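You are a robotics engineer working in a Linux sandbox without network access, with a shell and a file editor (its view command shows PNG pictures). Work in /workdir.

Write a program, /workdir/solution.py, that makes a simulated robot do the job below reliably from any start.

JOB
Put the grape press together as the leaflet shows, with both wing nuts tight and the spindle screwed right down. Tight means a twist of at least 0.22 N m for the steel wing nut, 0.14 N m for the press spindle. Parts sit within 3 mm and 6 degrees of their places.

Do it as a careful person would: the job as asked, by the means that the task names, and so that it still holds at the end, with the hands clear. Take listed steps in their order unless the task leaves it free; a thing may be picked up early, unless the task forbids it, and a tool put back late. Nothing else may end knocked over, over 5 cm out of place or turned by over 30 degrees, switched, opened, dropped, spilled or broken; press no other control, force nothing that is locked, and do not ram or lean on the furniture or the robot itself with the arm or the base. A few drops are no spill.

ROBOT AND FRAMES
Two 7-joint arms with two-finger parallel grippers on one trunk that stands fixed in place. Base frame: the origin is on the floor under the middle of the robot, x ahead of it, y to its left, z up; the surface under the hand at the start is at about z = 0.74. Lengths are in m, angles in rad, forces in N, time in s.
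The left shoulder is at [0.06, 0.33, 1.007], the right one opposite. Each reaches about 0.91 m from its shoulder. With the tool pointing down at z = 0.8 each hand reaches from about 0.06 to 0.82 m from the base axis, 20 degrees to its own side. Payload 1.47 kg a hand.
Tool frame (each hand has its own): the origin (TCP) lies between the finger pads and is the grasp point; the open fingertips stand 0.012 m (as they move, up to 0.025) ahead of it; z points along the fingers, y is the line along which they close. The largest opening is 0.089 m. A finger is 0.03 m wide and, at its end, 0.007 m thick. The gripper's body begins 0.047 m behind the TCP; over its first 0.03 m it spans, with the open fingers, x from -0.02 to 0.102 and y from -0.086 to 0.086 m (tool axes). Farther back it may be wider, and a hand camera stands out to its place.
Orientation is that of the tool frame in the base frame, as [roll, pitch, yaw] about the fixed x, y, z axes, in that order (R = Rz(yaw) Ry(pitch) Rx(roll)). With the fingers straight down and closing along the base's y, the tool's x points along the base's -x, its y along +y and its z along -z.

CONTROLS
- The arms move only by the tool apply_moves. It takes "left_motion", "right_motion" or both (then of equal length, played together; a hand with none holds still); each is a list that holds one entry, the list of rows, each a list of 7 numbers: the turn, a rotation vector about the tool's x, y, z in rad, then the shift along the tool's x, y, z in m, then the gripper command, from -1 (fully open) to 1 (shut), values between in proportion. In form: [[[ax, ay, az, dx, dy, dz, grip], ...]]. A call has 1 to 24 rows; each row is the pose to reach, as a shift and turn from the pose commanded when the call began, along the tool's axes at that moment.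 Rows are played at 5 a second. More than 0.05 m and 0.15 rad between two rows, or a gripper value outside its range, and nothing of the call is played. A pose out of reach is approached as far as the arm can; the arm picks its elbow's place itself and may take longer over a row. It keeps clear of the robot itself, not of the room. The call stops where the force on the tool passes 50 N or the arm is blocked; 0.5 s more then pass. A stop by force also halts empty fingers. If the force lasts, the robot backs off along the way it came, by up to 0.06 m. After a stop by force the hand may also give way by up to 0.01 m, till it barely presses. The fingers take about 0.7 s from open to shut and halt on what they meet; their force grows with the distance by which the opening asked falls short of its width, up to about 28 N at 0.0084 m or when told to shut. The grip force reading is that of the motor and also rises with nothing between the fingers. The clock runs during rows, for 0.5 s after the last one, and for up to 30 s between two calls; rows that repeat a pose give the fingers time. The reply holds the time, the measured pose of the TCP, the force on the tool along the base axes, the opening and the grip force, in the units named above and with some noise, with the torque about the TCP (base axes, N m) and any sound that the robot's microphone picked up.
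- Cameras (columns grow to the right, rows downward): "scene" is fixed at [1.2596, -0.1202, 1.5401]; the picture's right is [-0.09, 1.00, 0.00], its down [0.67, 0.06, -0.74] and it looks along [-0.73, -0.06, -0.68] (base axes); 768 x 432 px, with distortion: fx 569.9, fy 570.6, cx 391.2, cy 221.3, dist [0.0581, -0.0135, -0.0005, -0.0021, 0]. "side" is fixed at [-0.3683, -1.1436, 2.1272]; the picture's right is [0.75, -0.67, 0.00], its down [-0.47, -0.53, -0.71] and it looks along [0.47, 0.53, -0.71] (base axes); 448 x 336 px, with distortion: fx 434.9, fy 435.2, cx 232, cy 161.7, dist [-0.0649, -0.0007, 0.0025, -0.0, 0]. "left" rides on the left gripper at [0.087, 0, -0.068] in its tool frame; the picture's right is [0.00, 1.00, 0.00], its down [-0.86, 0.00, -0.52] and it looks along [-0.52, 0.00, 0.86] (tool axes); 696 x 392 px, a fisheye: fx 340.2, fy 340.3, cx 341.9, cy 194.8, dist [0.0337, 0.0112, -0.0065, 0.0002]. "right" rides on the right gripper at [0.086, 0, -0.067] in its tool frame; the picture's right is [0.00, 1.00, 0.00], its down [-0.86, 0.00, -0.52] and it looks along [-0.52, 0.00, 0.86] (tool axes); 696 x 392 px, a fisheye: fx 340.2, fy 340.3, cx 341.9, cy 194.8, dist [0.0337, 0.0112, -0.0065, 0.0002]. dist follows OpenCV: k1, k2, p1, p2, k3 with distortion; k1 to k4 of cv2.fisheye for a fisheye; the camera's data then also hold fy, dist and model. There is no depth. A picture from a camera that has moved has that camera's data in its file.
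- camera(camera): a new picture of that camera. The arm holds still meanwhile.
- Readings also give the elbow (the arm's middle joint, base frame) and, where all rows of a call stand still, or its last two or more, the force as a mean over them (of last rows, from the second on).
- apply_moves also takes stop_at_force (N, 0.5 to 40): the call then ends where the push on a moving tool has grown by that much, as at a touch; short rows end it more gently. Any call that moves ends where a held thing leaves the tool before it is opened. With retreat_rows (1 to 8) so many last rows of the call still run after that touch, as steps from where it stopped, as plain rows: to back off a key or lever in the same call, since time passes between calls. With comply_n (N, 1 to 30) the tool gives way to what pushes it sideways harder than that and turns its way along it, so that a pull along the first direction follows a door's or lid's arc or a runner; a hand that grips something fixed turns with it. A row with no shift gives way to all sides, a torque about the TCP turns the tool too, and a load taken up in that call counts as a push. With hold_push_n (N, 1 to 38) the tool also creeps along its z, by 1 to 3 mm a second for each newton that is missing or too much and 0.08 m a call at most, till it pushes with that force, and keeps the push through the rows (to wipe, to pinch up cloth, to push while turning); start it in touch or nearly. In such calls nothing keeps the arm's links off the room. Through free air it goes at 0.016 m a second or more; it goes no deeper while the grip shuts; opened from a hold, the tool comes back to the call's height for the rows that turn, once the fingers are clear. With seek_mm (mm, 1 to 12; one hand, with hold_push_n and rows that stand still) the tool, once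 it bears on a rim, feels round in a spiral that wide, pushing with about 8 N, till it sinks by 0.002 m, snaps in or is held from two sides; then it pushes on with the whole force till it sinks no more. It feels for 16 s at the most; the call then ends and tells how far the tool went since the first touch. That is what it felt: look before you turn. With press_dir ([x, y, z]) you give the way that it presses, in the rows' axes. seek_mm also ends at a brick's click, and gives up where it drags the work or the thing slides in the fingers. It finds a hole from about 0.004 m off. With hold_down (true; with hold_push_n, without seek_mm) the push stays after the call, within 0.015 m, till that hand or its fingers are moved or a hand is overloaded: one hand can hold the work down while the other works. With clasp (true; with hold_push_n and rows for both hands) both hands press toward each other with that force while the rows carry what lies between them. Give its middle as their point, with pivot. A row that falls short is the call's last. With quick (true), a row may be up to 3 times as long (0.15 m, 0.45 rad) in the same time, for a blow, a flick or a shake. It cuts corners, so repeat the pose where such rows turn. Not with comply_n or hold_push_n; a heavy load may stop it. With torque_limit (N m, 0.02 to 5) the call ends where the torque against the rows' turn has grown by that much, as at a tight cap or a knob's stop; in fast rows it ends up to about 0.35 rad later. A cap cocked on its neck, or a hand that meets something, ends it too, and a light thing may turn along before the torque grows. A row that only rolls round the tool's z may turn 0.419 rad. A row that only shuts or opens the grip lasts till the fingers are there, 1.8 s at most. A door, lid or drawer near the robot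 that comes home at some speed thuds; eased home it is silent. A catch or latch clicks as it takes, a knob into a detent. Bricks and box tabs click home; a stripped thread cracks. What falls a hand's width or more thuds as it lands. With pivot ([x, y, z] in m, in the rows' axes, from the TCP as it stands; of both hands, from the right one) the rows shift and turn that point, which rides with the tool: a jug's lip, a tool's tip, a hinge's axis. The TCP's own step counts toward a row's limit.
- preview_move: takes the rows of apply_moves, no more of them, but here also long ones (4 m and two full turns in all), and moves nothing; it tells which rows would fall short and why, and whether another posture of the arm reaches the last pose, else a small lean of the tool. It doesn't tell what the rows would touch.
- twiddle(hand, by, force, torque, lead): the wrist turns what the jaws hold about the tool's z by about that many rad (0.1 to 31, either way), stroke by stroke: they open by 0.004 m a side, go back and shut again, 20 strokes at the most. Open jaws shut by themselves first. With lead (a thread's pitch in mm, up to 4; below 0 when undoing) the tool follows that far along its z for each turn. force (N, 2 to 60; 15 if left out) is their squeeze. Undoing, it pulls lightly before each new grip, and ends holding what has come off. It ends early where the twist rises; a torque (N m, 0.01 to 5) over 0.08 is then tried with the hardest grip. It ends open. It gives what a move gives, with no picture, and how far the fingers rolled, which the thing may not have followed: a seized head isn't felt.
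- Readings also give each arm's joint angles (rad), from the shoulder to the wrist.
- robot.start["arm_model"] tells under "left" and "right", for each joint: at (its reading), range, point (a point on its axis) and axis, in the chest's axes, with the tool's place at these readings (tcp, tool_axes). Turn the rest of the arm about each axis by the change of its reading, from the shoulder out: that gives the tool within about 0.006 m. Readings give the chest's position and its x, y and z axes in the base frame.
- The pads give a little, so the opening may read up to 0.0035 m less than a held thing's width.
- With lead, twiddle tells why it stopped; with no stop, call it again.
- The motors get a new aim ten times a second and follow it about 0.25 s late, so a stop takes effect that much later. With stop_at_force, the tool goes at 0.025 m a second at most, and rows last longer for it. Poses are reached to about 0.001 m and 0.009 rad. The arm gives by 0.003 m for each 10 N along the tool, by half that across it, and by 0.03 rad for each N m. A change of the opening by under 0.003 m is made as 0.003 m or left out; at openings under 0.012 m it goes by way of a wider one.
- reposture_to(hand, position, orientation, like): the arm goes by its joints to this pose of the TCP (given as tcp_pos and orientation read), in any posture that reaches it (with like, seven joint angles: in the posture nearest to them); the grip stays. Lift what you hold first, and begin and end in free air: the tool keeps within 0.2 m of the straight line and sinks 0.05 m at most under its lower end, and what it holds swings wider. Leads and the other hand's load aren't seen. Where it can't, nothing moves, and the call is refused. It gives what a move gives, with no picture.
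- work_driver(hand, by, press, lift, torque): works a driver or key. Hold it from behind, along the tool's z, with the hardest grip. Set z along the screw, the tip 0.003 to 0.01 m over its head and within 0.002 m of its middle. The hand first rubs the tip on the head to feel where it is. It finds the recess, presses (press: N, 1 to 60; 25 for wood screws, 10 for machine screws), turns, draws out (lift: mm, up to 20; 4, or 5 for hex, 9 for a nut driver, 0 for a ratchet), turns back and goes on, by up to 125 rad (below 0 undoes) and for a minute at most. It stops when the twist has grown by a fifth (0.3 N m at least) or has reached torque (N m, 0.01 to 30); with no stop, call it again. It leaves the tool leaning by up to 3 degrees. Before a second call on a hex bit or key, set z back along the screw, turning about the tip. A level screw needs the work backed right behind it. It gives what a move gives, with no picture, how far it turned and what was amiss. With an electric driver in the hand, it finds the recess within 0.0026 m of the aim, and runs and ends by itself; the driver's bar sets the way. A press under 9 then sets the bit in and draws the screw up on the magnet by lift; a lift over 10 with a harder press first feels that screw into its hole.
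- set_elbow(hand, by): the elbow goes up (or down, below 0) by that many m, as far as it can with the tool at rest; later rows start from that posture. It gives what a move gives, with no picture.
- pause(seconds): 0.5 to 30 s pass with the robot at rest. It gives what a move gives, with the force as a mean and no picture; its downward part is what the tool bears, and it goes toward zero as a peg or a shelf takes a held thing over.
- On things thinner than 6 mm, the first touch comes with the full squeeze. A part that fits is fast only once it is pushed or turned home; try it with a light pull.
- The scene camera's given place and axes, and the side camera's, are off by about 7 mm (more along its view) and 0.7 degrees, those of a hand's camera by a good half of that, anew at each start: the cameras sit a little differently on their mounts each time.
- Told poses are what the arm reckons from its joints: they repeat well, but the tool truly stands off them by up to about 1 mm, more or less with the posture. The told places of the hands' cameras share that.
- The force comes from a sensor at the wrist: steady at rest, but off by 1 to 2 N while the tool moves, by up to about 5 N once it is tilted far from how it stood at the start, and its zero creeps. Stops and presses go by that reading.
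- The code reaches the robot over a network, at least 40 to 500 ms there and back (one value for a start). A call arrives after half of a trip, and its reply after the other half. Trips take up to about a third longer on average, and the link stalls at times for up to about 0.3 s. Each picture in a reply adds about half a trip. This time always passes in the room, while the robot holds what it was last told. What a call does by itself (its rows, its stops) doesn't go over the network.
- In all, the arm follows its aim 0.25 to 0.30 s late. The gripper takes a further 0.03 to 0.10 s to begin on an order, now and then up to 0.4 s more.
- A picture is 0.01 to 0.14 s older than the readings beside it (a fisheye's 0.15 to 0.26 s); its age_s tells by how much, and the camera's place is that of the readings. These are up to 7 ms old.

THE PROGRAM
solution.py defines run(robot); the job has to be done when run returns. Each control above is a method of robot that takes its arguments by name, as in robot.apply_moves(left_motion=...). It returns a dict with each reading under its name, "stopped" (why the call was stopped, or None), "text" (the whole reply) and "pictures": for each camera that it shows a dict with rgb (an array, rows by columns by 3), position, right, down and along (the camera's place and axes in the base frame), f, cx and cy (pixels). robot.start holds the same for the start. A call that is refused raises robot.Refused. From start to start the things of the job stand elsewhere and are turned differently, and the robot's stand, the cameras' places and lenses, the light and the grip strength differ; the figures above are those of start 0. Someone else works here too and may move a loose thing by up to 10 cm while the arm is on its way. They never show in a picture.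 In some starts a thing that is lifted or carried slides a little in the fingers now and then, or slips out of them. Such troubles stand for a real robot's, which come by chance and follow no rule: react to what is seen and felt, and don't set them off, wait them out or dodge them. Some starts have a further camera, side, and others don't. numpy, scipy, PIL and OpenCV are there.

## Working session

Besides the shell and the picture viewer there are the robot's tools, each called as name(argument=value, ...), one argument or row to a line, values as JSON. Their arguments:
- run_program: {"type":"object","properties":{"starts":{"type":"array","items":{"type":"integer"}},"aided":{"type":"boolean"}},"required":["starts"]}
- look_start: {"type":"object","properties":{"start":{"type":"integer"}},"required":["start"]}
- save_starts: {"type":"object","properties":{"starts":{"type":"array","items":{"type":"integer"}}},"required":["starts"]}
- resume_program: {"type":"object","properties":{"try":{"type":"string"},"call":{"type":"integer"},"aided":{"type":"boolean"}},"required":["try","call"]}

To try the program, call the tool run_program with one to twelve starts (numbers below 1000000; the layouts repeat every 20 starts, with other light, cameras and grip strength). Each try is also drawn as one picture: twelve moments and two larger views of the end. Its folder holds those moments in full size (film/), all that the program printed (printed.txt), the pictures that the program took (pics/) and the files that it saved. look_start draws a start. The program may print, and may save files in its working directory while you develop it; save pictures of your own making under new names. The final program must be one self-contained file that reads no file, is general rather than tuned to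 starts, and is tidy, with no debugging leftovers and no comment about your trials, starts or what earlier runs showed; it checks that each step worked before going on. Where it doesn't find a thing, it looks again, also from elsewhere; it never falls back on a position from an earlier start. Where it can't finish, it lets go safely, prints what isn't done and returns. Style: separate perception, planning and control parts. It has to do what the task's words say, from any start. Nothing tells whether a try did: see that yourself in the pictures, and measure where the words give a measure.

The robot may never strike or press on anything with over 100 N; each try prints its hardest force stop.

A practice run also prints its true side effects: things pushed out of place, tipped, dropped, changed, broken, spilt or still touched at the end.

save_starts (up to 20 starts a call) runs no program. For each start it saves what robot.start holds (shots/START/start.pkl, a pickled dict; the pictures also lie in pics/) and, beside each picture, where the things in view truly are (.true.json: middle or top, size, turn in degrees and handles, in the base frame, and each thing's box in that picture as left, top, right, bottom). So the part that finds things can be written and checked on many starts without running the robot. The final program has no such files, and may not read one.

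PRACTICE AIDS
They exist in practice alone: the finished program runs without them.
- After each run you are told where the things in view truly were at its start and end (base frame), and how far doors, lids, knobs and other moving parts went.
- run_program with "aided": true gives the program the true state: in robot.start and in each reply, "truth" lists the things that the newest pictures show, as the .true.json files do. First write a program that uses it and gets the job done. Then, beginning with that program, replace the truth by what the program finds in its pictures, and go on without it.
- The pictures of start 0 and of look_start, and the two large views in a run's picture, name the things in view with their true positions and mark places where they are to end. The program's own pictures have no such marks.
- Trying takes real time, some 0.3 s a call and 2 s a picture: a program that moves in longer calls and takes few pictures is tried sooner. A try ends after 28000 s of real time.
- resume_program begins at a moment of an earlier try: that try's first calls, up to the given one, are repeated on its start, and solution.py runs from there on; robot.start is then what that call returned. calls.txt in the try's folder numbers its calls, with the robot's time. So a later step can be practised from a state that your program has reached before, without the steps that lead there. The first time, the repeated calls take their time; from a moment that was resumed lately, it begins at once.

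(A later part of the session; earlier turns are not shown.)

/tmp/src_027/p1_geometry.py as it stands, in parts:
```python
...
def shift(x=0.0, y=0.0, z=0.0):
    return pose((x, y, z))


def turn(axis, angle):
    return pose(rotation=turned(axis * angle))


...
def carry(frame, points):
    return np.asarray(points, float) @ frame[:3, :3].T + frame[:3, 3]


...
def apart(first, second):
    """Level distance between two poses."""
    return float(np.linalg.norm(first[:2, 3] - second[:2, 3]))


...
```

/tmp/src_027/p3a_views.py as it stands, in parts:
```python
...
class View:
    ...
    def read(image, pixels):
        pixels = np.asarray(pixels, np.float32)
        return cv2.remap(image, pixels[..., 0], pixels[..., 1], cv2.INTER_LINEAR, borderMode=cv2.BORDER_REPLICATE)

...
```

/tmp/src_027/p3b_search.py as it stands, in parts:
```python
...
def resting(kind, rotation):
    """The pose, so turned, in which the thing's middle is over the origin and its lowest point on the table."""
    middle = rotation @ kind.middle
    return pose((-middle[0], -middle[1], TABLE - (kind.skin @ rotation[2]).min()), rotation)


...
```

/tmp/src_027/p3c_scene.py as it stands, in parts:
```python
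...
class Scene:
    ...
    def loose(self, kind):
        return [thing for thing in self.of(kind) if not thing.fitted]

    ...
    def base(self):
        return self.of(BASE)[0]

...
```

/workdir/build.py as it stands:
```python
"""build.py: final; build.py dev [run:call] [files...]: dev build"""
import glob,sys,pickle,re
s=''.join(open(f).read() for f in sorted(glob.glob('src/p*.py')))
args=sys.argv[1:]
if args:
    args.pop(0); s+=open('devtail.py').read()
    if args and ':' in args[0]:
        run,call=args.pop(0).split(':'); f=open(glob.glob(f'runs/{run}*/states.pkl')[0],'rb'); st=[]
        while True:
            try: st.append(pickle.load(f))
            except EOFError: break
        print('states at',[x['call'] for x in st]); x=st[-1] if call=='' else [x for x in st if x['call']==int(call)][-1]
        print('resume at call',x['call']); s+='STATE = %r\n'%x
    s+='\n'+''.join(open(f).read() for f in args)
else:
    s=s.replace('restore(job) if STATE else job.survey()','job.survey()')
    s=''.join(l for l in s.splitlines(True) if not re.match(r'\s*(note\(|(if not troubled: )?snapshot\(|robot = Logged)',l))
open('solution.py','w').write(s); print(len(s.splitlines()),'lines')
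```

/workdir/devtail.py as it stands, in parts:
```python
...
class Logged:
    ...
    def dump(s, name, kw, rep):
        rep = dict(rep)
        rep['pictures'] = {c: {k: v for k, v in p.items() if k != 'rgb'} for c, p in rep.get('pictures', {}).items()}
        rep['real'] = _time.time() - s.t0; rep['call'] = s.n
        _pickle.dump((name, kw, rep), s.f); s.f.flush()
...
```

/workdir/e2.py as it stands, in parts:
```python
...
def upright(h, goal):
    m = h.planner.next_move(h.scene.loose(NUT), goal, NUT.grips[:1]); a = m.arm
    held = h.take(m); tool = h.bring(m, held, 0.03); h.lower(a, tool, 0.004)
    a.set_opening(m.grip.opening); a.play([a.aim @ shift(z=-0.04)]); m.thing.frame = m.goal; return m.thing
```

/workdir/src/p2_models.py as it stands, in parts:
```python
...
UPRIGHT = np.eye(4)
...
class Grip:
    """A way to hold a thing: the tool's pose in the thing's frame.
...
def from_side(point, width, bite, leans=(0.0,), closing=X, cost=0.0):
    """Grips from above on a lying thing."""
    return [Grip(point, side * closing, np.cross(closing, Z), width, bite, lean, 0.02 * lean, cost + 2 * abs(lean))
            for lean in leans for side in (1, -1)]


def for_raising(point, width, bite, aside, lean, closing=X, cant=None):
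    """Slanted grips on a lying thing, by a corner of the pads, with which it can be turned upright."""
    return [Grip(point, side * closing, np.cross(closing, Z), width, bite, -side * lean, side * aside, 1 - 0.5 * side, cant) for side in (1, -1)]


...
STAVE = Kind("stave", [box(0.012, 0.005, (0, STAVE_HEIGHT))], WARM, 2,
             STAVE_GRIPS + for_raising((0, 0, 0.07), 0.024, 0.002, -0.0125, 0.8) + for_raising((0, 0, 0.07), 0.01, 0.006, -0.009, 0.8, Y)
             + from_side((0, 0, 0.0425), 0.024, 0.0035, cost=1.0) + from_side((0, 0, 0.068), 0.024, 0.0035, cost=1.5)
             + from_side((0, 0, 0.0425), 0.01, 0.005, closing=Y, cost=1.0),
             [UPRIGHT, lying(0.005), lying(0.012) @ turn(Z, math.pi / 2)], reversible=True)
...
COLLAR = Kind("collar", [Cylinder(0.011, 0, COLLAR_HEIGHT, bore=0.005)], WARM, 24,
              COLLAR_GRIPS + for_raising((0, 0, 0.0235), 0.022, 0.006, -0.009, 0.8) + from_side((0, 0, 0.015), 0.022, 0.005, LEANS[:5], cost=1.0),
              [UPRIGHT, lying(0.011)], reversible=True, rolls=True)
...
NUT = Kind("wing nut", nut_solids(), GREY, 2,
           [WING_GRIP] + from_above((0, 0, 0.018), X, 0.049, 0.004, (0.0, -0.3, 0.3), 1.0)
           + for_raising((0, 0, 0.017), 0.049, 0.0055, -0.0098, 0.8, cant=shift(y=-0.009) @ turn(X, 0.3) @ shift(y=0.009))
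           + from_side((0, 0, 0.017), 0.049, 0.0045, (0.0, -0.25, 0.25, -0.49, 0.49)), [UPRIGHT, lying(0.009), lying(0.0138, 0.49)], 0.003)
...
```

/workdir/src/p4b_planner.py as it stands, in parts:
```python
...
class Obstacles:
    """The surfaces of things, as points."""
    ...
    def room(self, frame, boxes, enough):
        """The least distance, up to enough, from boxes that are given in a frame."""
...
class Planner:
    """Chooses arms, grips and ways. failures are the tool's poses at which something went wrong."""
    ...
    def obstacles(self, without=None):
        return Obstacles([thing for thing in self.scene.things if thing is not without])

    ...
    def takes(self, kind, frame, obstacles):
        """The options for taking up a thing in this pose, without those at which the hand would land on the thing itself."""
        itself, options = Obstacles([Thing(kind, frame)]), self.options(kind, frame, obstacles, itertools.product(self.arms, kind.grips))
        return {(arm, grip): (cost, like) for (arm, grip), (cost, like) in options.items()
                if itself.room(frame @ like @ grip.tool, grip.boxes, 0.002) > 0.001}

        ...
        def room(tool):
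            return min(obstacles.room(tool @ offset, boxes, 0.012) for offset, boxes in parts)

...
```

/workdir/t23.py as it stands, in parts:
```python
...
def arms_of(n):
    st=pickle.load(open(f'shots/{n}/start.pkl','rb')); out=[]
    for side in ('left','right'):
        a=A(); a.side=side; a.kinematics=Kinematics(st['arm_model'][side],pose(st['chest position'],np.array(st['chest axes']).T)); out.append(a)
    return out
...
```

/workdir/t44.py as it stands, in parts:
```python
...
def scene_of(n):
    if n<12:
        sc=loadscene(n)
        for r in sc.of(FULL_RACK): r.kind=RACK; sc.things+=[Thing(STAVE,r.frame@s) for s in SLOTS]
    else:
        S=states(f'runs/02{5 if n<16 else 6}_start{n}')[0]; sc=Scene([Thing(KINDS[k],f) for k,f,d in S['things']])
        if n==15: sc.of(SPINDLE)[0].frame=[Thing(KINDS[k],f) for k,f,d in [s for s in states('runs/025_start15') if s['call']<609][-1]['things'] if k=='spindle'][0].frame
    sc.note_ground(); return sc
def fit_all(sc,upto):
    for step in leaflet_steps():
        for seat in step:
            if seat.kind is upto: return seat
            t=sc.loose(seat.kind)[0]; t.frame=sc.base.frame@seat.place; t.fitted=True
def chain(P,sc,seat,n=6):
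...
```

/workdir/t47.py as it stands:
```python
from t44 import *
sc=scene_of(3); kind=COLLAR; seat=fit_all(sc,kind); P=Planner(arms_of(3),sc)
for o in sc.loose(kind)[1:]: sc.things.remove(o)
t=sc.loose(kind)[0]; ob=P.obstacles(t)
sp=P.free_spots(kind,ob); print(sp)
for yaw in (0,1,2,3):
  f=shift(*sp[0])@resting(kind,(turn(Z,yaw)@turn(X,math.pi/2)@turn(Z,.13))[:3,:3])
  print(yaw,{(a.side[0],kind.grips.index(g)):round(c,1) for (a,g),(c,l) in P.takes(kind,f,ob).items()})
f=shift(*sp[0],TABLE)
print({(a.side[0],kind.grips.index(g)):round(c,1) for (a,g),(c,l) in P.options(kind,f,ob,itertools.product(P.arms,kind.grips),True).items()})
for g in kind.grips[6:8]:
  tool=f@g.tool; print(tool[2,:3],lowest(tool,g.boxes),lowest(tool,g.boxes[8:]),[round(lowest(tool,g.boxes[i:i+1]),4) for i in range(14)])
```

```bash
cd /workdir && grep -h -A3 "slipped" runs/02[3-7]*/notes.txt | grep -v "^--" | cut -c1-190 | head -70; for d in runs/02[3-7]*; do echo $d takes $(grep -c "  take" $d/notes.txt) slips $(grep -c "slipped" $d/notes.txt) moved $(grep -c "not where" $d/notes.txt); done
```

```text
TROUBLE the wing nut slipped out of the fingers call 288
  located wing nut 0.44 [ 0.476 -0.308  0.754] up [ 0.017  0.889 -0.457] was [ 0.484 -0.31   0.776] t 763.4
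  take wing nut right grip 8 cost 10.4 rating 0.37 moved [ 0.176 -0.161 -0.   ] t 779.3 j3 1.7 call 302
    pinch gap -0.0006 width 0.0480 [-0.55  0.48  0.25]
TROUBLE the spindle slipped out of the fingers call 573
  located spindle 0.50 [ 0.673 -0.239  0.75 ] up [-0.  1. -0.] was [ 0.659 -0.249  0.779] t 1356.5
  take spindle left grip 0 cost 2.0 rating 0.53 moved [-0.474  4.096  0.   ] t 1377.1 j3 2.1 call 588
    pinch gap -0.0002 width 0.0199 [ 0.07 -2.29  1.72]
TROUBLE the spindle slipped out of the fingers call 593
  located spindle 0.26 [ 0.708 -0.164  0.894] up [ 0.678  0.694 -0.241] was [ 0.663 -0.214  0.918] t 1414.7
  stock spindle 0.47 [ 0.503 -0.388  0.744] -1.01 [ 0.341 -0.935  0.099]
  located spindle 0.50 [ 0.502 -0.388  0.746] up [ 0.349 -0.931  0.11 ] was [ 0.503 -0.388  0.744] t 1541.4
TROUBLE the yoke slipped out of the fingers call 263
    re-park right [-0.579 -0.094  1.278  2.222  0.11   0.951  2.03 ]
  located yoke 0.60 [ 0.404 -0.045  0.744] up [-0.002  0.028  1.   ] was [ 0.397 -0.044  0.769] t 711.9
  take yoke left grip 0 cost 0.3 rating 0.64 moved [-1.17  -1.678 -0.   ] t 736.2 j3 0.7 call 279
TROUBLE the spindle slipped out of the fingers call 135
  located spindle 0.50 [ 0.435 -0.528  0.746] up [0.091 0.995 0.045] was [ 0.448 -0.524  0.774] t 405.1
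  take spindle right grip False cost 7.1 rating 0.63 moved [0. 0. 0.] t 423.3 j3 -0.3 call 146
    pinch gap -0.0000 width 0.0195 [0.19 0.39 0.37]
TROUBLE the collar slipped out of the fingers call 78
  located collar 0.56 [ 0.617 -0.383  0.751] up [0. 1. 0.] was [ 0.663 -0.397  0.768] t 248.4
  shove collar [ 0.019 -0.046  0.   ] gap 0.0011
  located collar 0.55 [ 0.627 -0.434  0.751] up [0. 1. 0.] was [ 0.636 -0.429  0.751] t 294.0
runs/023_start0 takes 9 slips 0 moved 8
runs/023_start1 takes 8 slips 0 moved 7
runs/023_start2 takes 8 slips 0 moved 7
runs/023_start3 takes 8 slips 0 moved 7
runs/024_start0 takes 24 slips 0 moved 0
runs/024_start1 takes 19 slips 0 moved 0
runs/024_start2 takes 22 slips 1 moved 0
runs/024_start3 takes 24 slips 0 moved 0
runs/025_start12 takes 28 slips 2 moved 0
runs/025_start13 takes 27 slips 1 moved 0
runs/025_start14 takes 24 slips 0 moved 0
runs/025_start15 takes 26 slips 0 moved 1
runs/026_start16 takes 18 slips 0 moved 1
runs/026_start17 takes 5 slips 0 moved 0
runs/026_start18 takes 18 slips 0 moved 0
runs/026_start19 takes 11 slips 1 moved 0
runs/027_start0 takes 5 slips 0 moved 0
runs/027_start16 takes 2 slips 1 moved 0
runs/027_start17 takes 12 slips 0 moved 0
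runs/027_start2 takes 6 slips 0 moved 0
```

```bash
cd /workdir && python3 - <<'E'
def sub(f,a,b,n=1):
    s=open(f).read(); assert s.count(a)==n,(f,a,s.count(a)); open(f,'w').write(s.replace(a,b))
sub('src/p2_models.py','''def for_raising(point, width, bite, aside, lean, closing=X, cant=None):
    """Slanted grips on a lying thing, by a corner of the pads, with which it can be turned upright."""
    return [Grip(point, side * closing, np.cross(closing, Z), width, bite, -side * lean, side * aside, 1 - 0.5 * side, cant) for side in (1, -1)]
''','''def for_raising(point, width, bite, aside, closing=X, edge=0.0, tip=0.0):
    """Slanted grips on a lying thing, by a corner of the pads. They stand it up, tipped about an edge of its foot if need be."""
    cant = shift(y=-edge) @ turn(X, tip) @ shift(y=edge)
    return [Grip(point, side * closing, np.cross(closing, Z), width, bite, -side * 0.8, side * aside, 1 - 0.5 * side, cant) for side in (1, -1)]
''')
sub('src/p2_models.py','for_raising((0, 0, 0.07), 0.024, 0.002, -0.0125, 0.8) + for_raising((0, 0, 0.07), 0.01, 0.006, -0.009, 0.8, Y)','for_raising((0, 0, 0.07), 0.024, 0.002, -0.0125) + for_raising((0, 0, 0.07), 0.01, 0.006, -0.009, Y)')
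sub('src/p2_models.py','''COLLAR_GRIPS + for_raising((0, 0, 0.0235), 0.022, 0.006, -0.009, 0.8) + from_side(''','''COLLAR_GRIPS + for_raising((0, 0, 0.0235), 0.022, 0.006, -0.009, edge=0.011, tip=0.16)
              + from_side(''')
sub('src/p2_models.py','-0.0098, 0.8, cant=shift(y=-0.009) @ turn(X, 0.3) @ shift(y=0.009))','-0.0098, edge=0.009, tip=0.3)')
E
sed -i 's/tool=f@g.tool/tool=f@g.cant@g.tool/' t47.py; python3 t47.py | tail -3; timeout 500 python3 t45.py 10 collar
```

```text
{('l', 0): np.float64(0.0), ('l', 1): np.float64(0.2), ('l', 2): np.float64(0.0), ('l', 3): np.float64(0.5), ('l', 4): np.float64(0.0), ('l', 5): np.float64(1.2), ('l', 6): np.float64(0.0), ('l', 7): np.float64(1.2), ('r', 1): np.float64(0.0), ('r', 2): np.float64(1.4), ('r', 3): np.float64(0.0), ('r', 4): np.float64(0.3), ('r', 5): np.float64(0.4), ('r', 6): np.float64(0.3), ('r', 7): np.float64(0.4)}
[-0.5735  0.     -0.8192] 0.006272712356539034 0.020239702899933154 [0.0063, 0.0162, 0.0332, 0.0588, 0.0063, 0.0162, 0.0332, 0.0588, 0.0624, 0.0703, 0.1033, 0.0574, 0.0202, 0.14]
[ 0.5735  0.     -0.8192] 0.006272712356539034 0.06235405123068616 [0.0063, 0.0162, 0.0332, 0.0588, 0.0063, 0.0162, 0.0332, 0.0588, 0.0624, 0.0703, 0.0723, 0.1263, 0.1269, 0.14]
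collar 0 134s r9(11)>r6(6)>r0(0) | l9(10)>r6(5)>r0(0) | l6(7)>l0(0) | r6(7)>r0(0) | l9(11)>r6(6)>l0(0) | l6(7)>l0(0) | r6(8)>l0(0) | l11(11)>l6(6)>l0(0) | r6(7)>r1(1) | l8(11)>r6(6)>r0(0)
collar 1 12s l0(1) | l0(0) | l0(0) | r0(0) | r2(1) | l0(0) | l3(1) | l1(1) | l1(1) | r0(0)
```

```bash
cd /workdir && cat > t45.py <<'E'
"offline plans from random rests"
from t44 import *
rng=np.random.default_rng(0)
R=lambda *ts: __import__('functools').reduce(np.matmul,ts)[:3,:3]
POSES={'stave':[turn(X,math.pi/2),turn(X,math.pi/2)@turn(Z,math.pi/2),UPRIGHT],'collar':[turn(X,math.pi/2)@turn(Z,.13),turn(X,math.pi)],
 'wing nut':[r for r in NUT.rests]+[turn(X,math.pi)],'spindle':[turn(X,math.pi/2),turn(X,math.pi)],'plate':[UPRIGHT,turn(X,math.pi/2+.58)],'hoop':[UPRIGHT,turn(X,math.pi)],'yoke':[UPRIGHT,turn(X,math.pi/2),turn(X,math.pi)]}
def trial(kind,rest):
    n=int(rng.integers(20)); sc=scene_of(n); seat=fit_all(sc,kind); P=Planner(arms_of(n if os.path.exists(f'shots/{n}') else 0),sc)
    L=sc.loose(kind); t=L[rng.integers(len(L))]
    for o in L:
        if o is not t and (kind is not STAVE or rng.random()<.5): sc.things.remove(o)
    while True:
        s=rng.uniform(0,1)**2; p=(t.middle*(1-s)+sc.base.middle*s)[:2]+rng.normal(0,.04,2); f=shift(*p)@resting(kind,R(turn(Z,rng.uniform(0,7)),rest))
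        if Obstacles([x for x in sc.things if x is not t]).room(f,kind.bounds[None],.01)>.001 and apart(f,sc.base.frame)>.09: break
    t.frame=f
    for o in sc.loose(kind):
        if o is not t: o.fitted=True
    return n,sc,seat,P,t
if __name__=='__main__':
 for name in sys.argv[2:] or POSES:
  name,_,only=name.partition(':'); kind=KINDS[name]
  for i,rest in enumerate(POSES[name]):
    if only and str(i) not in only: continue
    out=[]; t0=time.time()
    for k in range(int(sys.argv[1])):
        n,sc,seat,P,t=trial(kind,rest); f=t.frame; w=chain(P,sc,seat,5)
        if 'NONE' in w or 'LOOP' in w:
            w+='[n%d at %s az %.0f room %.0f takes %d]'%(n,carry(f,kind.middle)[:2].round(2),np.degrees(math.atan2(f[1,2],f[0,2])),1000*P.obstacles(t).room(f,kind.bounds[None],.1),len(P.takes(kind,f,P.obstacles(t))))
            pickle.dump((n,[(x.kind.name,f if x is t else x.frame,x.fitted) for x in sc.things]),open(f'v/none_{name[:3]}{i}_{k}.pkl','wb'))
        out.append(w)
    print(name,i,'%.0fs'%(time.time()-t0),' | '.join(out),flush=True)
E
(timeout 560 python3 t45.py 16 stave:01 > /tmp/a.txt &  timeout 560 python3 t45.py 16 "wing nut:012" > /tmp/b.txt; wait); cat /tmp/a.txt /tmp/b.txt
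```

```text
stave 0 63s NONE[n17 at [ 0.53 -0.21] az -30 room 3 takes 0] | r19(12)>r12(6)>r2(0) | NONE[n8 at [ 0.42 -0.25] az 116 room 4 takes 0] | l18(12)>r12(6)>r2(0) | r18(17)>l12(9)>r4(2) | l18(13)>l12(6)>l2(1) | l12(8)>r4(1) | l12(9)>l7(3) | NONE[n8 at [ 0.42 -0.26] az -59 room 4 takes 0] | NONE[n8 at [ 0.38 -0.13] az 67 room 1 takes 0] | l12(7)>r2(0) | r12(6)>r2(0) | l16(12)>l12(6)>l2(1) | NONE[n17 at [ 0.48 -0.2 ] az -44 room 4 takes 0] | r19(13)>r12(6)>r2(0) | NONE[n6 at [ 0.55 -0.15] az -1 room 4 takes 0]
stave 1 57s NONE[n9 at [ 0.39 -0.05] az -128 room 5 takes 0] | NONE[n14 at [ 0.52 -0.44] az 86 room 3 takes 0] | l14(7)>r2(1) | NONE[n18 at [ 0.65 -0.13] az 28 room 9 takes 0] | l14(6)>r2(0) | shover[0. 2.](8)>r21(15)>l14(8)>r0(1) | r14(7)>r2(0) | l14(8)>l0(1) | r20(12)>r14(6)>l2(1) | r21(11)>l14(6)>r2(0) | l14(9)>r4(3) | l20(12)>r14(6)>r2(0) | shovel[ 2. -1.](7)>r14(10)>r2(1) | r14(7)>r2(0) | r14(8)>r2(0) | l20(11)>r14(6)>r2(0)
wing nut 0 21s r0(0) | r0(0) | r0(2) | r0(0) | r0(2) | r0(0) | r0(0) | shover[ 2. -1.](8)>r3(8)>r0(0) | r3(7)>l0(1) | r2(7)>l0(1) | r0(0) | NONE[n12 at [ 0.59 -0.14] az 0 room 1 takes 0] | r0(0) | NONE[n9 at [ 0.5  -0.23] az 0 room 4 takes 0] | r0(0) | r0(1)
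wing nut 1 59s r9(12)>r4(7)>l0(1) | r4(7)>l0(1) | r7(10)>r4(6)>r0(0) | r4(6)>l0(0) | r11(12)>r4(7)>l0(1) | shover[ 7. -3.](4)>r9(11)>l4(6)>l0(0) | r7(10)>r4(6)>r0(0) | r14(14)>l4(6)>r0(0) | r7(10)>r4(5)>r0(0) | r4(8)>l0(1) | r4(7)>r0(0) | l4(6)>r0(0) | NONE[n15 at [ 0.87 -0.3 ] az 105 room 85 takes 0] | r7(12)>r4(6)>r0(0) | r7(11)>r4(6)>l0(0) | r13(13)>r4(6)>l0(0)
wing nut 2 72s r13(12)>l4(6)>l0(0) | NONE[n18 at [ 0.67 -0.11] az 145 room 4 takes 0] | r14(12)>r4(6)>r0(0) | r13(11)>l4(6)>r0(0) | r14(11)>r4(6)>r0(0) | r14(11)>r4(6)>r0(0) | r13(11)>l4(6)>l0(0) | r13(11)>r4(6)>r0(0) | r14(13)>l4(6)>l0(0) | shover[-0. -8.](4)>r14(11)>r4(6)>r0(0) | r13(11)>r4(6)>r0(0) | r14(12)>l4(6)>l0(1) | r14(11)>r4(6)>r0(0) | r14(12)>r4(6)>r0(0) | r14(11)>r4(6)>r0(0) | r13(12)>l4(6)>l0(0)
```

```bash
cd /workdir && for d in runs/022*; do echo $d $(stat -c '%w' $d | cut -c12-19) $(stat -c '%y' $d/log.pkl | cut -c12-19); done; free -m; python3 build.py dev && timeout 500 python3 dry.py 3 2>&1 | tail -5
```

```text
runs/022_start0 14:49:08 14:50:25
runs/022_start1 14:48:19 14:49:42
runs/022_start10 14:47:31 14:48:54
runs/022_start11 14:48:19 14:49:48
runs/022_start2 14:49:05 14:50:19
runs/022_start3 14:49:03 14:50:14
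runs/022_start4 14:47:33 14:48:59
runs/022_start5 14:48:13 14:49:38
runs/022_start6 14:49:04 14:50:15
runs/022_start7 14:48:15 14:49:44
runs/022_start8 14:47:34 14:49:03
runs/022_start9 14:47:34 14:49:01
               total        used        free      shared  buff/cache   available
Mem:            3984         321        3548          13         342        3663
Swap:              0           0           0
2167 lines
The press is put together.
sim 727.4999999999992 cpu 32.06097769737244
```

run_program(
  starts=[100,101,102,103,104,105,106,107],
)

```text
start 100: the program ran to its end; ended at 1380 s after 636 calls; force stops 0; side effects: none; picture: runs/028_start100/film.png
truly, at the start (base frame, m): oak stave middle [0.385, 0.109, 0.796], turned -86.0 degrees; oak stave middle [0.389, 0.061, 0.796], turned -86.0 degrees; oak stave middle [0.392, 0.013, 0.796], turned -86.0 degrees; oak stave middle [0.445, 0.113, 0.796], turned -86.0 degrees; oak stave middle [0.449, 0.065, 0.796], turned -86.0 degrees; oak stave middle [0.452, 0.017, 0.796], turned -86.0 degrees; oak stave middle [0.495, -0.383, 0.796], turned -103.0 degrees; oak stave middle [0.484, -0.429, 0.796], turned -103.0 degrees; oak stave middle [0.473, -0.476, 0.796], turned -103.0 degrees; oak stave middle [0.554, -0.397, 0.796], turned -103.0 degrees; oak stave middle [0.542, -0.443, 0.796], turned -103.0 degrees; oak stave middle [0.531, -0.49, 0.796], turned -103.0 degrees; pressing plate middle [0.593, 0.241, 0.773], turned 109.0 degrees; basket hoop middle [0.618, 0.059, 0.748], turned -89.0 degrees; press yoke middle [0.391, -0.185, 0.751], turned -91.0 degrees; brass collar middle [0.767, -0.475, 0.755], turned -53.0 degrees
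truly, at the end (base frame, m): oak stave middle [0.631, -0.185, 0.812], turned 105.0 degrees; oak stave middle [0.63, -0.215, 0.812], turned -104.0 degrees; oak stave middle [0.615, -0.241, 0.812], turned -135.0 degrees; oak stave middle [0.615, -0.159, 0.812], turned 135.0 degrees; oak stave middle [0.589, -0.144, 0.812], turned 164.0 degrees; oak stave middle [0.59, -0.256, 0.812], turned -165.0 degrees; oak stave middle [0.56, -0.256, 0.812], turned 165.0 degrees; oak stave middle [0.533, -0.241, 0.812], turned 135.0 degrees; oak stave middle [0.533, -0.159, 0.812], turned 45.0 degrees; oak stave middle [0.518, -0.215, 0.812], turned 105.0 degrees; oak stave middle [0.519, -0.185, 0.812], turned -105.0 degrees; oak stave middle [0.559, -0.144, 0.812], turned 15.0 degrees; pressing plate middle [0.574, -0.2, 0.803], turned 106.0 degrees; basket hoop middle [0.575, -0.2, 0.849], turned -71.0 degrees; press yoke middle [0.575, -0.2, 0.891], turned -90.0 degrees; brass collar middle [0.573, -0.306, 0.865], turned -30.0 degrees
The press is put together.

start 101: the program ran to its end; ended at 1424 s after 537 calls; force stops 0; side effects: none; picture: runs/028_start101/film.png
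truly, at the start (base frame, m): oak stave middle [0.551, 0.211, 0.796], turned -89.0 degrees; oak stave middle [0.552, 0.163, 0.796], turned -89.0 degrees; oak stave middle [0.553, 0.115, 0.796], turned -89.0 degrees; oak stave middle [0.611, 0.212, 0.796], turned -89.0 degrees; oak stave middle [0.612, 0.164, 0.796], turned -89.0 degrees; oak stave middle [0.613, 0.116, 0.796], turned -89.0 degrees; oak stave middle [0.542, -0.339, 0.796], turned -88.0 degrees; oak stave middle [0.544, -0.387, 0.796], turned -88.0 degrees; oak stave middle [0.545, -0.435, 0.796], turned -88.0 degrees; oak stave middle [0.602, -0.337, 0.796], turned -88.0 degrees; oak stave middle [0.603, -0.384, 0.796], turned -88.0 degrees; oak stave middle [0.605, -0.432, 0.796], turned -88.0 degrees; pressing plate middle [0.706, 0.339, 0.773], turned 159.0 degrees; basket hoop middle [0.728, 0.133, 0.748], turned 96.0 degrees; press yoke middle [0.474, -0.021, 0.751], turned 85.0 degrees; brass collar middle [0.817, -0.309, 0.755], turned 26.0 degrees
truly, at the end (base frame, m): oak stave middle [0.66, -0.156, 0.812], turned 165.0 degrees; oak stave middle [0.716, -0.059, 0.812], turned 135.0 degrees; oak stave middle [0.731, -0.115, 0.812], turned -105.0 degrees; oak stave middle [0.619, -0.115, 0.812], turned -75.0 degrees; oak stave middle [0.634, -0.141, 0.812], turned -45.0 degrees; oak stave middle [0.66, -0.044, 0.812], turned -165.0 degrees; oak stave middle [0.619, -0.085, 0.812], turned 75.0 degrees; oak stave middle [0.69, -0.156, 0.812], turned 15.0 degrees; oak stave middle [0.69, -0.044, 0.812], turned -15.0 degrees; oak stave middle [0.731, -0.085, 0.812], turned -75.0 degrees; oak stave middle [0.634, -0.059, 0.812], turned 45.0 degrees; oak stave middle [0.716, -0.141, 0.812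], turned 46.0 degrees; pressing plate middle [0.675, -0.1, 0.803], turned 135.0 degrees; basket hoop middle [0.676, -0.1, 0.849], turned 19.0 degrees; press yoke middle [0.675, -0.099, 0.891], turned 90.0 degrees; brass collar middle [0.674, -0.206, 0.865], turned 33.0 degrees
Trouble: the stave is not seen in its place
Trouble: the stave is not seen in its place
Trouble: no grip reaches the wing nut
Trouble: no grip reaches the wing nut
Trouble: no grip reaches the wing nut
Trouble: no grip reaches the wing nut
Trouble: no grip reaches the wing nut
Trouble: no grip reaches the wing nut
Trouble: no grip reaches the wing nut
Trouble: no grip reaches the wing nut
Trouble: no grip reaches the wing nut
Trouble: no grip reaches the wing nut
Trouble: no grip reaches the wing nut
Trouble: no grip reaches the wing nut
Trouble: no grip reaches the wing nut
Trouble: no grip reaches the wing nut
Giving up: the wing nut could not be fitted
Not done: 1 x wing nut, 1 x spindle

start 102: the program ran to its end; ended at 1927 s after 749 calls; force stops 0; side effects: none; picture: runs/028_start102/film.png
truly, at the start (base frame, m): oak stave middle [0.488, 0.067, 0.796], turned -90.0 degrees; oak stave middle [0.488, 0.019, 0.796], turned -90.0 degrees; oak stave middle [0.488, -0.029, 0.796], turned -90.0 degrees; oak stave middle [0.548, 0.066, 0.796], turned -90.0 degrees; oak stave middle [0.548, 0.018, 0.796], turned -90.0 degrees; oak stave middle [0.548, -0.03, 0.796], turned -90.0 degrees; oak stave middle [0.465, -0.423, 0.796], turned -87.0 degrees; oak stave middle [0.468, -0.471, 0.796], turned -87.0 degrees; oak stave middle [0.471, -0.519, 0.796], turned -87.0 degrees; oak stave middle [0.525, -0.42, 0.796], turned -87.0 degrees; oak stave middle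 [0.528, -0.468, 0.796], turned -87.0 degrees; oak stave middle [0.53, -0.515, 0.796], turned -87.0 degrees; pressing plate middle [0.532, 0.209, 0.773], turned 55.0 degrees; basket hoop middle [0.692, 0.051, 0.748], turned -87.0 degrees; press yoke middle [0.456, -0.235, 0.751], turned -87.0 degrees; brass collar middle [0.6, -0.352, 0.755], turned -141.0 degrees
truly, at the end (base frame, m): oak stave middle [0.681, -0.185, 0.812], turned 104.0 degrees; oak stave middle [0.68, -0.215, 0.812], turned -107.0 degrees; oak stave middle [0.64, -0.144, 0.812], turned 164.0 degrees; oak stave middle [0.666, -0.159, 0.812], turned 134.0 degrees; oak stave middle [0.665, -0.241, 0.812], turned -136.0 degrees; oak stave middle [0.639, -0.256, 0.812], turned -166.0 degrees; oak stave middle [0.569, -0.184, 0.812], turned 74.0 degrees; oak stave middle [0.584, -0.158, 0.812], turned 44.0 degrees; oak stave middle [0.61, -0.143, 0.812], turned 14.0 degrees; oak stave middle [0.569, -0.214, 0.812], turned -76.0 degrees; oak stave middle [0.583, -0.24, 0.812], turned -46.0 degrees; oak stave middle [0.609, -0.256, 0.812], turned -15.0 degrees; pressing plate middle [0.624, -0.2, 0.803], turned 22.0 degrees; basket hoop middle [0.624, -0.2, 0.849], turned -31.0 degrees; press yoke middle [0.624, -0.2, 0.891], turned -91.0 degrees; brass collar middle [0.624, -0.305, 0.865], turned -14.0 degrees
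Trouble: the wing nut is not where it was
Trouble: the wing nut slipped out of the fingers
Trouble: the fingers have no hold of the spindle
The press is put together.

start 103: the program ran to its end; ended at 1343 s after 640 calls; force stops 0; side effects: none; picture: runs/028_start103/film.png
truly, at the start (base frame, m): oak stave middle [0.417, 0.081, 0.796], turned -90.0 degrees; oak stave middle [0.417, 0.033, 0.796], turned -90.0 degrees; oak stave middle [0.417, -0.015, 0.796], turned -90.0 degrees; oak stave middle [0.477, 0.081, 0.796], turned -90.0 degrees; oak stave middle [0.477, 0.033, 0.796], turned -90.0 degrees; oak stave middle [0.477, -0.015, 0.796], turned -90.0 degrees; oak stave middle [0.393, -0.439, 0.796], turned -89.0 degrees; oak stave middle [0.394, -0.487, 0.796], turned -89.0 degrees; oak stave middle [0.395, -0.535, 0.796], turned -89.0 degrees; oak stave middle [0.453, -0.437, 0.796], turned -89.0 degrees; oak stave middle [0.454, -0.485, 0.796], turned -89.0 degrees; oak stave middle [0.455, -0.533, 0.796], turned -89.0 degrees; pressing plate middle [0.501, 0.22, 0.773], turned 14.0 degrees; basket hoop middle [0.661, 0.138, 0.748], turned -98.0 degrees; press yoke middle [0.367, -0.197, 0.751], turned 91.0 degrees; brass collar middle [0.333, -0.502, 0.755], turned 121.0 degrees
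truly, at the end (base frame, m): oak stave middle [0.581, -0.185, 0.812], turned 105.0 degrees; oak stave middle [0.566, -0.16, 0.812], turned 135.0 degrees; oak stave middle [0.54, -0.144, 0.812], turned 164.0 degrees; oak stave middle [0.581, -0.215, 0.812], turned -105.0 degrees; oak stave middle [0.566, -0.241, 0.812], turned -135.0 degrees; oak stave middle [0.54, -0.256, 0.812], turned -165.0 degrees; oak stave middle [0.484, -0.241, 0.812], turned -44.0 degrees; oak stave middle [0.51, -0.256, 0.812], turned -15.0 degrees; oak stave middle [0.51, -0.144, 0.812], turned 15.0 degrees; oak stave middle [0.469, -0.215, 0.812], turned 105.0 degrees; oak stave middle [0.469, -0.185, 0.812], turned 76.0 degrees; oak stave middle [0.484, -0.159, 0.812], turned 46.0 degrees; pressing plate middle [0.526, -0.2, 0.803], turned -49.0 degrees; basket hoop middle [0.525, -0.201, 0.849], turned -162.0 degrees; press yoke middle [0.525, -0.201, 0.891], turned 90.0 degrees; brass collar middle [0.525, -0.307, 0.865], turned 158.0 degrees
The press is put together.

start 104: the program ran to its end; ended at 1493 s after 630 calls; force stops 0; side effects: none; picture: runs/028_start104/film.png
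truly, at the start (base frame, m): oak stave middle [0.606, 0.105, 0.796], turned -125.0 degrees; oak stave middle [0.579, 0.066, 0.796], turned -125.0 degrees; oak stave middle [0.551, 0.026, 0.796], turned -125.0 degrees; oak stave middle [0.655, 0.071, 0.796], turned -125.0 degrees; oak stave middle [0.628, 0.032, 0.796], turned -125.0 degrees; oak stave middle [0.601, -0.008, 0.796], turned -125.0 degrees; oak stave middle [0.496, -0.376, 0.796], turned -95.0 degrees; oak stave middle [0.492, -0.424, 0.796], turned -95.0 degrees; oak stave middle [0.487, -0.471, 0.796], turned -95.0 degrees; oak stave middle [0.556, -0.382, 0.796], turned -95.0 degrees; oak stave middle [0.551, -0.429, 0.796], turned -95.0 degrees; oak stave middle [0.547, -0.477, 0.796], turned -95.0 degrees; pressing plate middle [0.505, 0.258, 0.773], turned 30.0 degrees; basket hoop middle [0.817, 0.179, 0.748], turned -151.0 degrees; press yoke middle [0.469, -0.168, 0.751], turned -91.0 degrees; brass collar middle [0.433, -0.529, 0.755], turned -55.0 degrees
truly, at the end (base frame, m): oak stave middle [0.61, -0.144, 0.812], turned -165.0 degrees; oak stave middle [0.681, -0.185, 0.812], turned 104.0 degrees; oak stave middle [0.681, -0.215, 0.812], turned -106.0 degrees; oak stave middle [0.61, -0.256, 0.812], turned 164.0 degrees; oak stave middle [0.666, -0.159, 0.812], turned 134.0 degrees; oak stave middle [0.666, -0.241, 0.812], turned -135.0 degrees; oak stave middle [0.569, -0.185, 0.812], turned 75.0 degrees; oak stave middle [0.585, -0.159, 0.812], turned 45.0 degrees; oak stave middle [0.64, -0.144, 0.812], turned -15.0 degrees; oak stave middle [0.569, -0.215, 0.812], turned -76.0 degrees; oak stave middle [0.584, -0.241, 0.812], turned -46.0 degrees; oak stave middle [0.64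, -0.256, 0.812], turned 14.0 degrees; pressing plate middle [0.625, -0.199, 0.803], turned -14.0 degrees; basket hoop middle [0.626, -0.2, 0.849], turned -74.0 degrees; press yoke middle [0.625, -0.2, 0.891], turned -90.0 degrees; brass collar middle [0.625, -0.094, 0.865], turned -17.0 degrees
The press is put together.

start 105: the program ran to its end; ended at 1727 s after 696 calls; force stops 0; side effects: none; picture: runs/028_start105/film.png
truly, at the start (base frame, m): oak stave middle [0.438, 0.226, 0.796], turned -90.0 degrees; oak stave middle [0.438, 0.178, 0.796], turned -90.0 degrees; oak stave middle [0.438, 0.13, 0.796], turned -90.0 degrees; oak stave middle [0.498, 0.226, 0.796], turned -90.0 degrees; oak stave middle [0.498, 0.178, 0.796], turned -90.0 degrees; oak stave middle [0.498, 0.13, 0.796], turned -90.0 degrees; oak stave middle [0.469, -0.286, 0.796], turned -86.0 degrees; oak stave middle [0.472, -0.334, 0.796], turned -86.0 degrees; oak stave middle [0.475, -0.382, 0.796], turned -86.0 degrees; oak stave middle [0.529, -0.283, 0.796], turned -86.0 degrees; oak stave middle [0.532, -0.331, 0.796], turned -86.0 degrees; oak stave middle [0.535, -0.378, 0.796], turned -86.0 degrees; pressing plate middle [0.856, 0.233, 0.773], turned -13.0 degrees; basket hoop middle [0.66, 0.207, 0.748], turned -92.0 degrees; press yoke middle [0.448, -0.082, 0.751], turned -97.0 degrees; brass collar middle [0.602, -0.321, 0.755], turned 47.0 degrees
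truly, at the end (base frame, m): oak stave middle [0.681, -0.035, 0.812], turned -74.0 degrees; oak stave middle [0.666, -0.009, 0.812], turned 135.0 degrees; oak stave middle [0.681, -0.065, 0.812], turned -104.0 degrees; oak stave middle [0.61, 0.006, 0.812], turned -165.0 degrees; oak stave middle [0.64, 0.006, 0.812], turned 165.0 degrees; oak stave middle [0.666, -0.091, 0.812], turned -135.0 degrees; oak stave middle [0.61, -0.106, 0.812], turned -14.0 degrees; oak stave middle [0.569, -0.035, 0.812], turned 76.0 degrees; oak stave middle [0.64, -0.106, 0.812], turned 16.0 degrees; oak stave middle [0.569, -0.065, 0.812], turned -74.0 degrees; oak stave middle [0.584, -0.091, 0.812], turned -45.0 degrees; oak stave middle [0.584, -0.009, 0.812], turned 46.0 degrees; pressing plate middle [0.623, -0.049, 0.803], turned -28.0 degrees; basket hoop middle [0.625, -0.049, 0.849], turned -118.0 degrees; press yoke middle [0.625, -0.05, 0.891], turned -90.0 degrees; brass collar middle [0.625, -0.156, 0.865], turned 111.0 degrees
Trouble: the hoop is not where it was
Trouble: the collar slipped out of the fingers
The press is put together.

start 106: the program ran to its end; ended at 1403 s after 641 calls; force stops 1, the hardest at 50 N; side effects: none; picture: runs/028_start106/film.png
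truly, at the start (base frame, m): oak stave middle [0.387, 0.264, 0.796], turned -86.0 degrees; oak stave middle [0.39, 0.216, 0.796], turned -86.0 degrees; oak stave middle [0.394, 0.168, 0.796], turned -86.0 degrees; oak stave middle [0.446, 0.268, 0.796], turned -86.0 degrees; oak stave middle [0.45, 0.22, 0.796], turned -86.0 degrees; oak stave middle [0.454, 0.172, 0.796], turned -86.0 degrees; oak stave middle [0.473, -0.299, 0.796], turned -78.0 degrees; oak stave middle [0.483, -0.346, 0.796], turned -78.0 degrees; oak stave middle [0.494, -0.393, 0.796], turned -78.0 degrees; oak stave middle [0.532, -0.286, 0.796], turned -78.0 degrees; oak stave middle [0.542, -0.333, 0.796], turned -78.0 degrees; oak stave middle [0.552, -0.38, 0.796], turned -78.0 degrees; pressing plate middle [0.757, 0.348, 0.773], turned 80.0 degrees; basket hoop middle [0.608, 0.176, 0.748], turned -92.0 degrees; press yoke middle [0.399, -0.025, 0.751], turned -90.0 degrees; brass collar middle [0.625, -0.287, 0.755], turned -172.0 degrees
truly, at the end (base frame, m): oak stave middle [0.631, -0.065, 0.812], turned -105.0 degrees; oak stave middle [0.59, 0.006, 0.812], turned 165.0 degrees; oak stave middle [0.631, -0.035, 0.812], turned -74.0 degrees; oak stave middle [0.56, 0.006, 0.812], turned -165.0 degrees; oak stave middle [0.616, -0.091, 0.812], turned -135.0 degrees; oak stave middle [0.616, -0.009, 0.812], turned -45.0 degrees; oak stave middle [0.534, -0.091, 0.812], turned -45.0 degrees; oak stave middle [0.519, -0.035, 0.812], turned 76.0 degrees; oak stave middle [0.589, -0.106, 0.812], turned 15.0 degrees; oak stave middle [0.519, -0.065, 0.812], turned 106.0 degrees; oak stave middle [0.56, -0.106, 0.812], turned -14.0 degrees; oak stave middle [0.534, -0.009, 0.812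], turned 46.0 degrees; pressing plate middle [0.575, -0.049, 0.803], turned 50.0 degrees; basket hoop middle [0.575, -0.05, 0.849], turned -154.0 degrees; press yoke middle [0.575, -0.051, 0.891], turned -90.0 degrees; brass collar middle [0.576, -0.155, 0.865], turned -156.0 degrees
The press is put together.

start 107: the program did not end by itself; ended at 87 s after 42 calls; force stops 0; side effects: none; picture: runs/028_start107/film.png
truly, at the start (base frame, m): oak stave middle [0.482, 0.309, 0.796], turned -109.0 degrees; oak stave middle [0.466, 0.264, 0.796], turned -109.0 degrees; oak stave middle [0.451, 0.219, 0.796], turned -109.0 degrees; oak stave middle [0.539, 0.29, 0.796], turned -109.0 degrees; oak stave middle [0.523, 0.245, 0.796], turned -109.0 degrees; oak stave middle [0.508, 0.199, 0.796], turned -109.0 degrees; oak stave middle [0.475, -0.206, 0.796], turned -101.0 degrees; oak stave middle [0.466, -0.254, 0.796], turned -101.0 degrees; oak stave middle [0.458, -0.301, 0.796], turned -101.0 degrees; oak stave middle [0.534, -0.217, 0.796], turned -101.0 degrees; oak stave middle [0.525, -0.264, 0.796], turned -101.0 degrees; oak stave middle [0.516, -0.312, 0.796], turned -101.0 degrees; pressing plate middle [0.613, 0.449, 0.773], turned 66.0 degrees; basket hoop middle [0.659, 0.254, 0.748], turned -87.0 degrees; press yoke middle [0.464, 0.014, 0.751], turned -91.0 degrees; brass collar middle [0.813, -0.35, 0.755], turned -17.0 degrees
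truly, at the end (base frame, m): oak stave middle [0.482, 0.309, 0.796], turned -109.0 degrees; oak stave middle [0.466, 0.264, 0.796], turned -109.0 degrees; oak stave middle [0.451, 0.219, 0.796], turned -109.0 degrees; oak stave middle [0.539, 0.29, 0.796], turned -109.0 degrees; oak stave middle [0.523, 0.245, 0.796], turned -109.0 degrees; oak stave middle [0.508, 0.199, 0.796], turned -109.0 degrees; oak stave middle [0.475, -0.206, 0.796], turned -101.0 degrees; oak stave middle [0.466, -0.254, 0.796], turned -101.0 degrees; oak stave middle [0.458, -0.301, 0.796], turned -101.0 degrees; oak stave middle [0.534, -0.217, 0.796], turned -101.0 degrees; oak stave middle [0.525, -0.264, 0.796], turned -101.0 degrees; oak stave middle [0.516, -0.312, 0.796], turned -101.0 degrees; pressing plate middle [0.613, 0.449, 0.773], turned 66.0 degrees; basket hoop middle [0.659, 0.254, 0.748], turned -87.0 degrees; press yoke middle [0.464, 0.014, 0.751], turned -91.0 degrees; brass collar middle [0.813, -0.35, 0.755], turned -17.0 degrees
```

```bash
cd /workdir; head -12 /tmp/mem.txt; awk '{print $1,$4,$9}' /tmp/mem.txt | sed -n '12~8p'; grep END runs/028*/notes.txt; ls runs/028_start107; tail -5 runs/028_start107/printed.txt; tail -3 runs/028_start107/notes.txt; dmesg 2>/dev/null | tail -3; cat /sys/fs/cgroup/memory.max /sys/fs/cgroup/memory.events 2>/dev/null
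```

```text
19:37:07 Mem: 3984 330 3526 13 356 3654 0.89 1.00 0.79 3/129 7667
19:38:07 Mem: 3984 320 3567 13 324 3663 0.33 0.81 0.74 1/125 7676
19:39:07 Mem: 3984 320 3680 13 211 3664 0.12 0.66 0.69 2/125 7682
19:40:07 Mem: 3984 622 3274 13 315 3361 0.23 0.59 0.66 1/142 7721
19:41:07 Mem: 3984 1156 2708 13 347 2828 0.35 0.55 0.64 2/159 7760
19:42:07 Mem: 3984 2611 1228 13 372 1373 2.76 1.15 0.84 10/165 7772
19:43:07 Mem: 3984 3490 555 13 124 493 6.61 2.59 1.36 8/163 7782
19:44:07 Mem: 3984 3267 760 13 159 716 7.20 3.51 1.76 9/162 7798
19:45:07 Mem: 3984 3676 355 13 154 308 7.24 4.20 2.10 9/162 7805
19:46:07 Mem: 3984 3318 762 13 54 666 7.34 4.78 2.44 9/162 7812
19:47:07 Mem: 3984 3148 933 13 54 836 7.23 5.22 2.74 10/161 7818
19:48:07 Mem: 3984 3089 991 13 54 895 7.20 5.58 3.02 9/161 7824
19:48:07 3089 7.20
19:56:08 3193 0.96
20:04:08 3123 0.68
20:12:08 3119 0.35
20:20:08 2789 0.24
20:28:09 718 0.36
runs/028_start100/notes.txt:END cpu 234 s, rss 704 MB
runs/028_start101/notes.txt:END cpu 336 s, rss 744 MB
runs/028_start102/notes.txt:END cpu 324 s, rss 763 MB
runs/028_start103/notes.txt:END cpu 206 s, rss 756 MB
runs/028_start104/notes.txt:END cpu 216 s, rss 721 MB
runs/028_start105/notes.txt:END cpu 250 s, rss 761 MB
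runs/028_start106/notes.txt:END cpu 226 s, rss 695 MB
calls.txt
film
film.png
log.pkl
notes.txt
pics
printed.txt
solution.py
states.pkl
    re-park left [-0.597  0.335  1.119  1.595 -0.304  1.408 -1.023]
```

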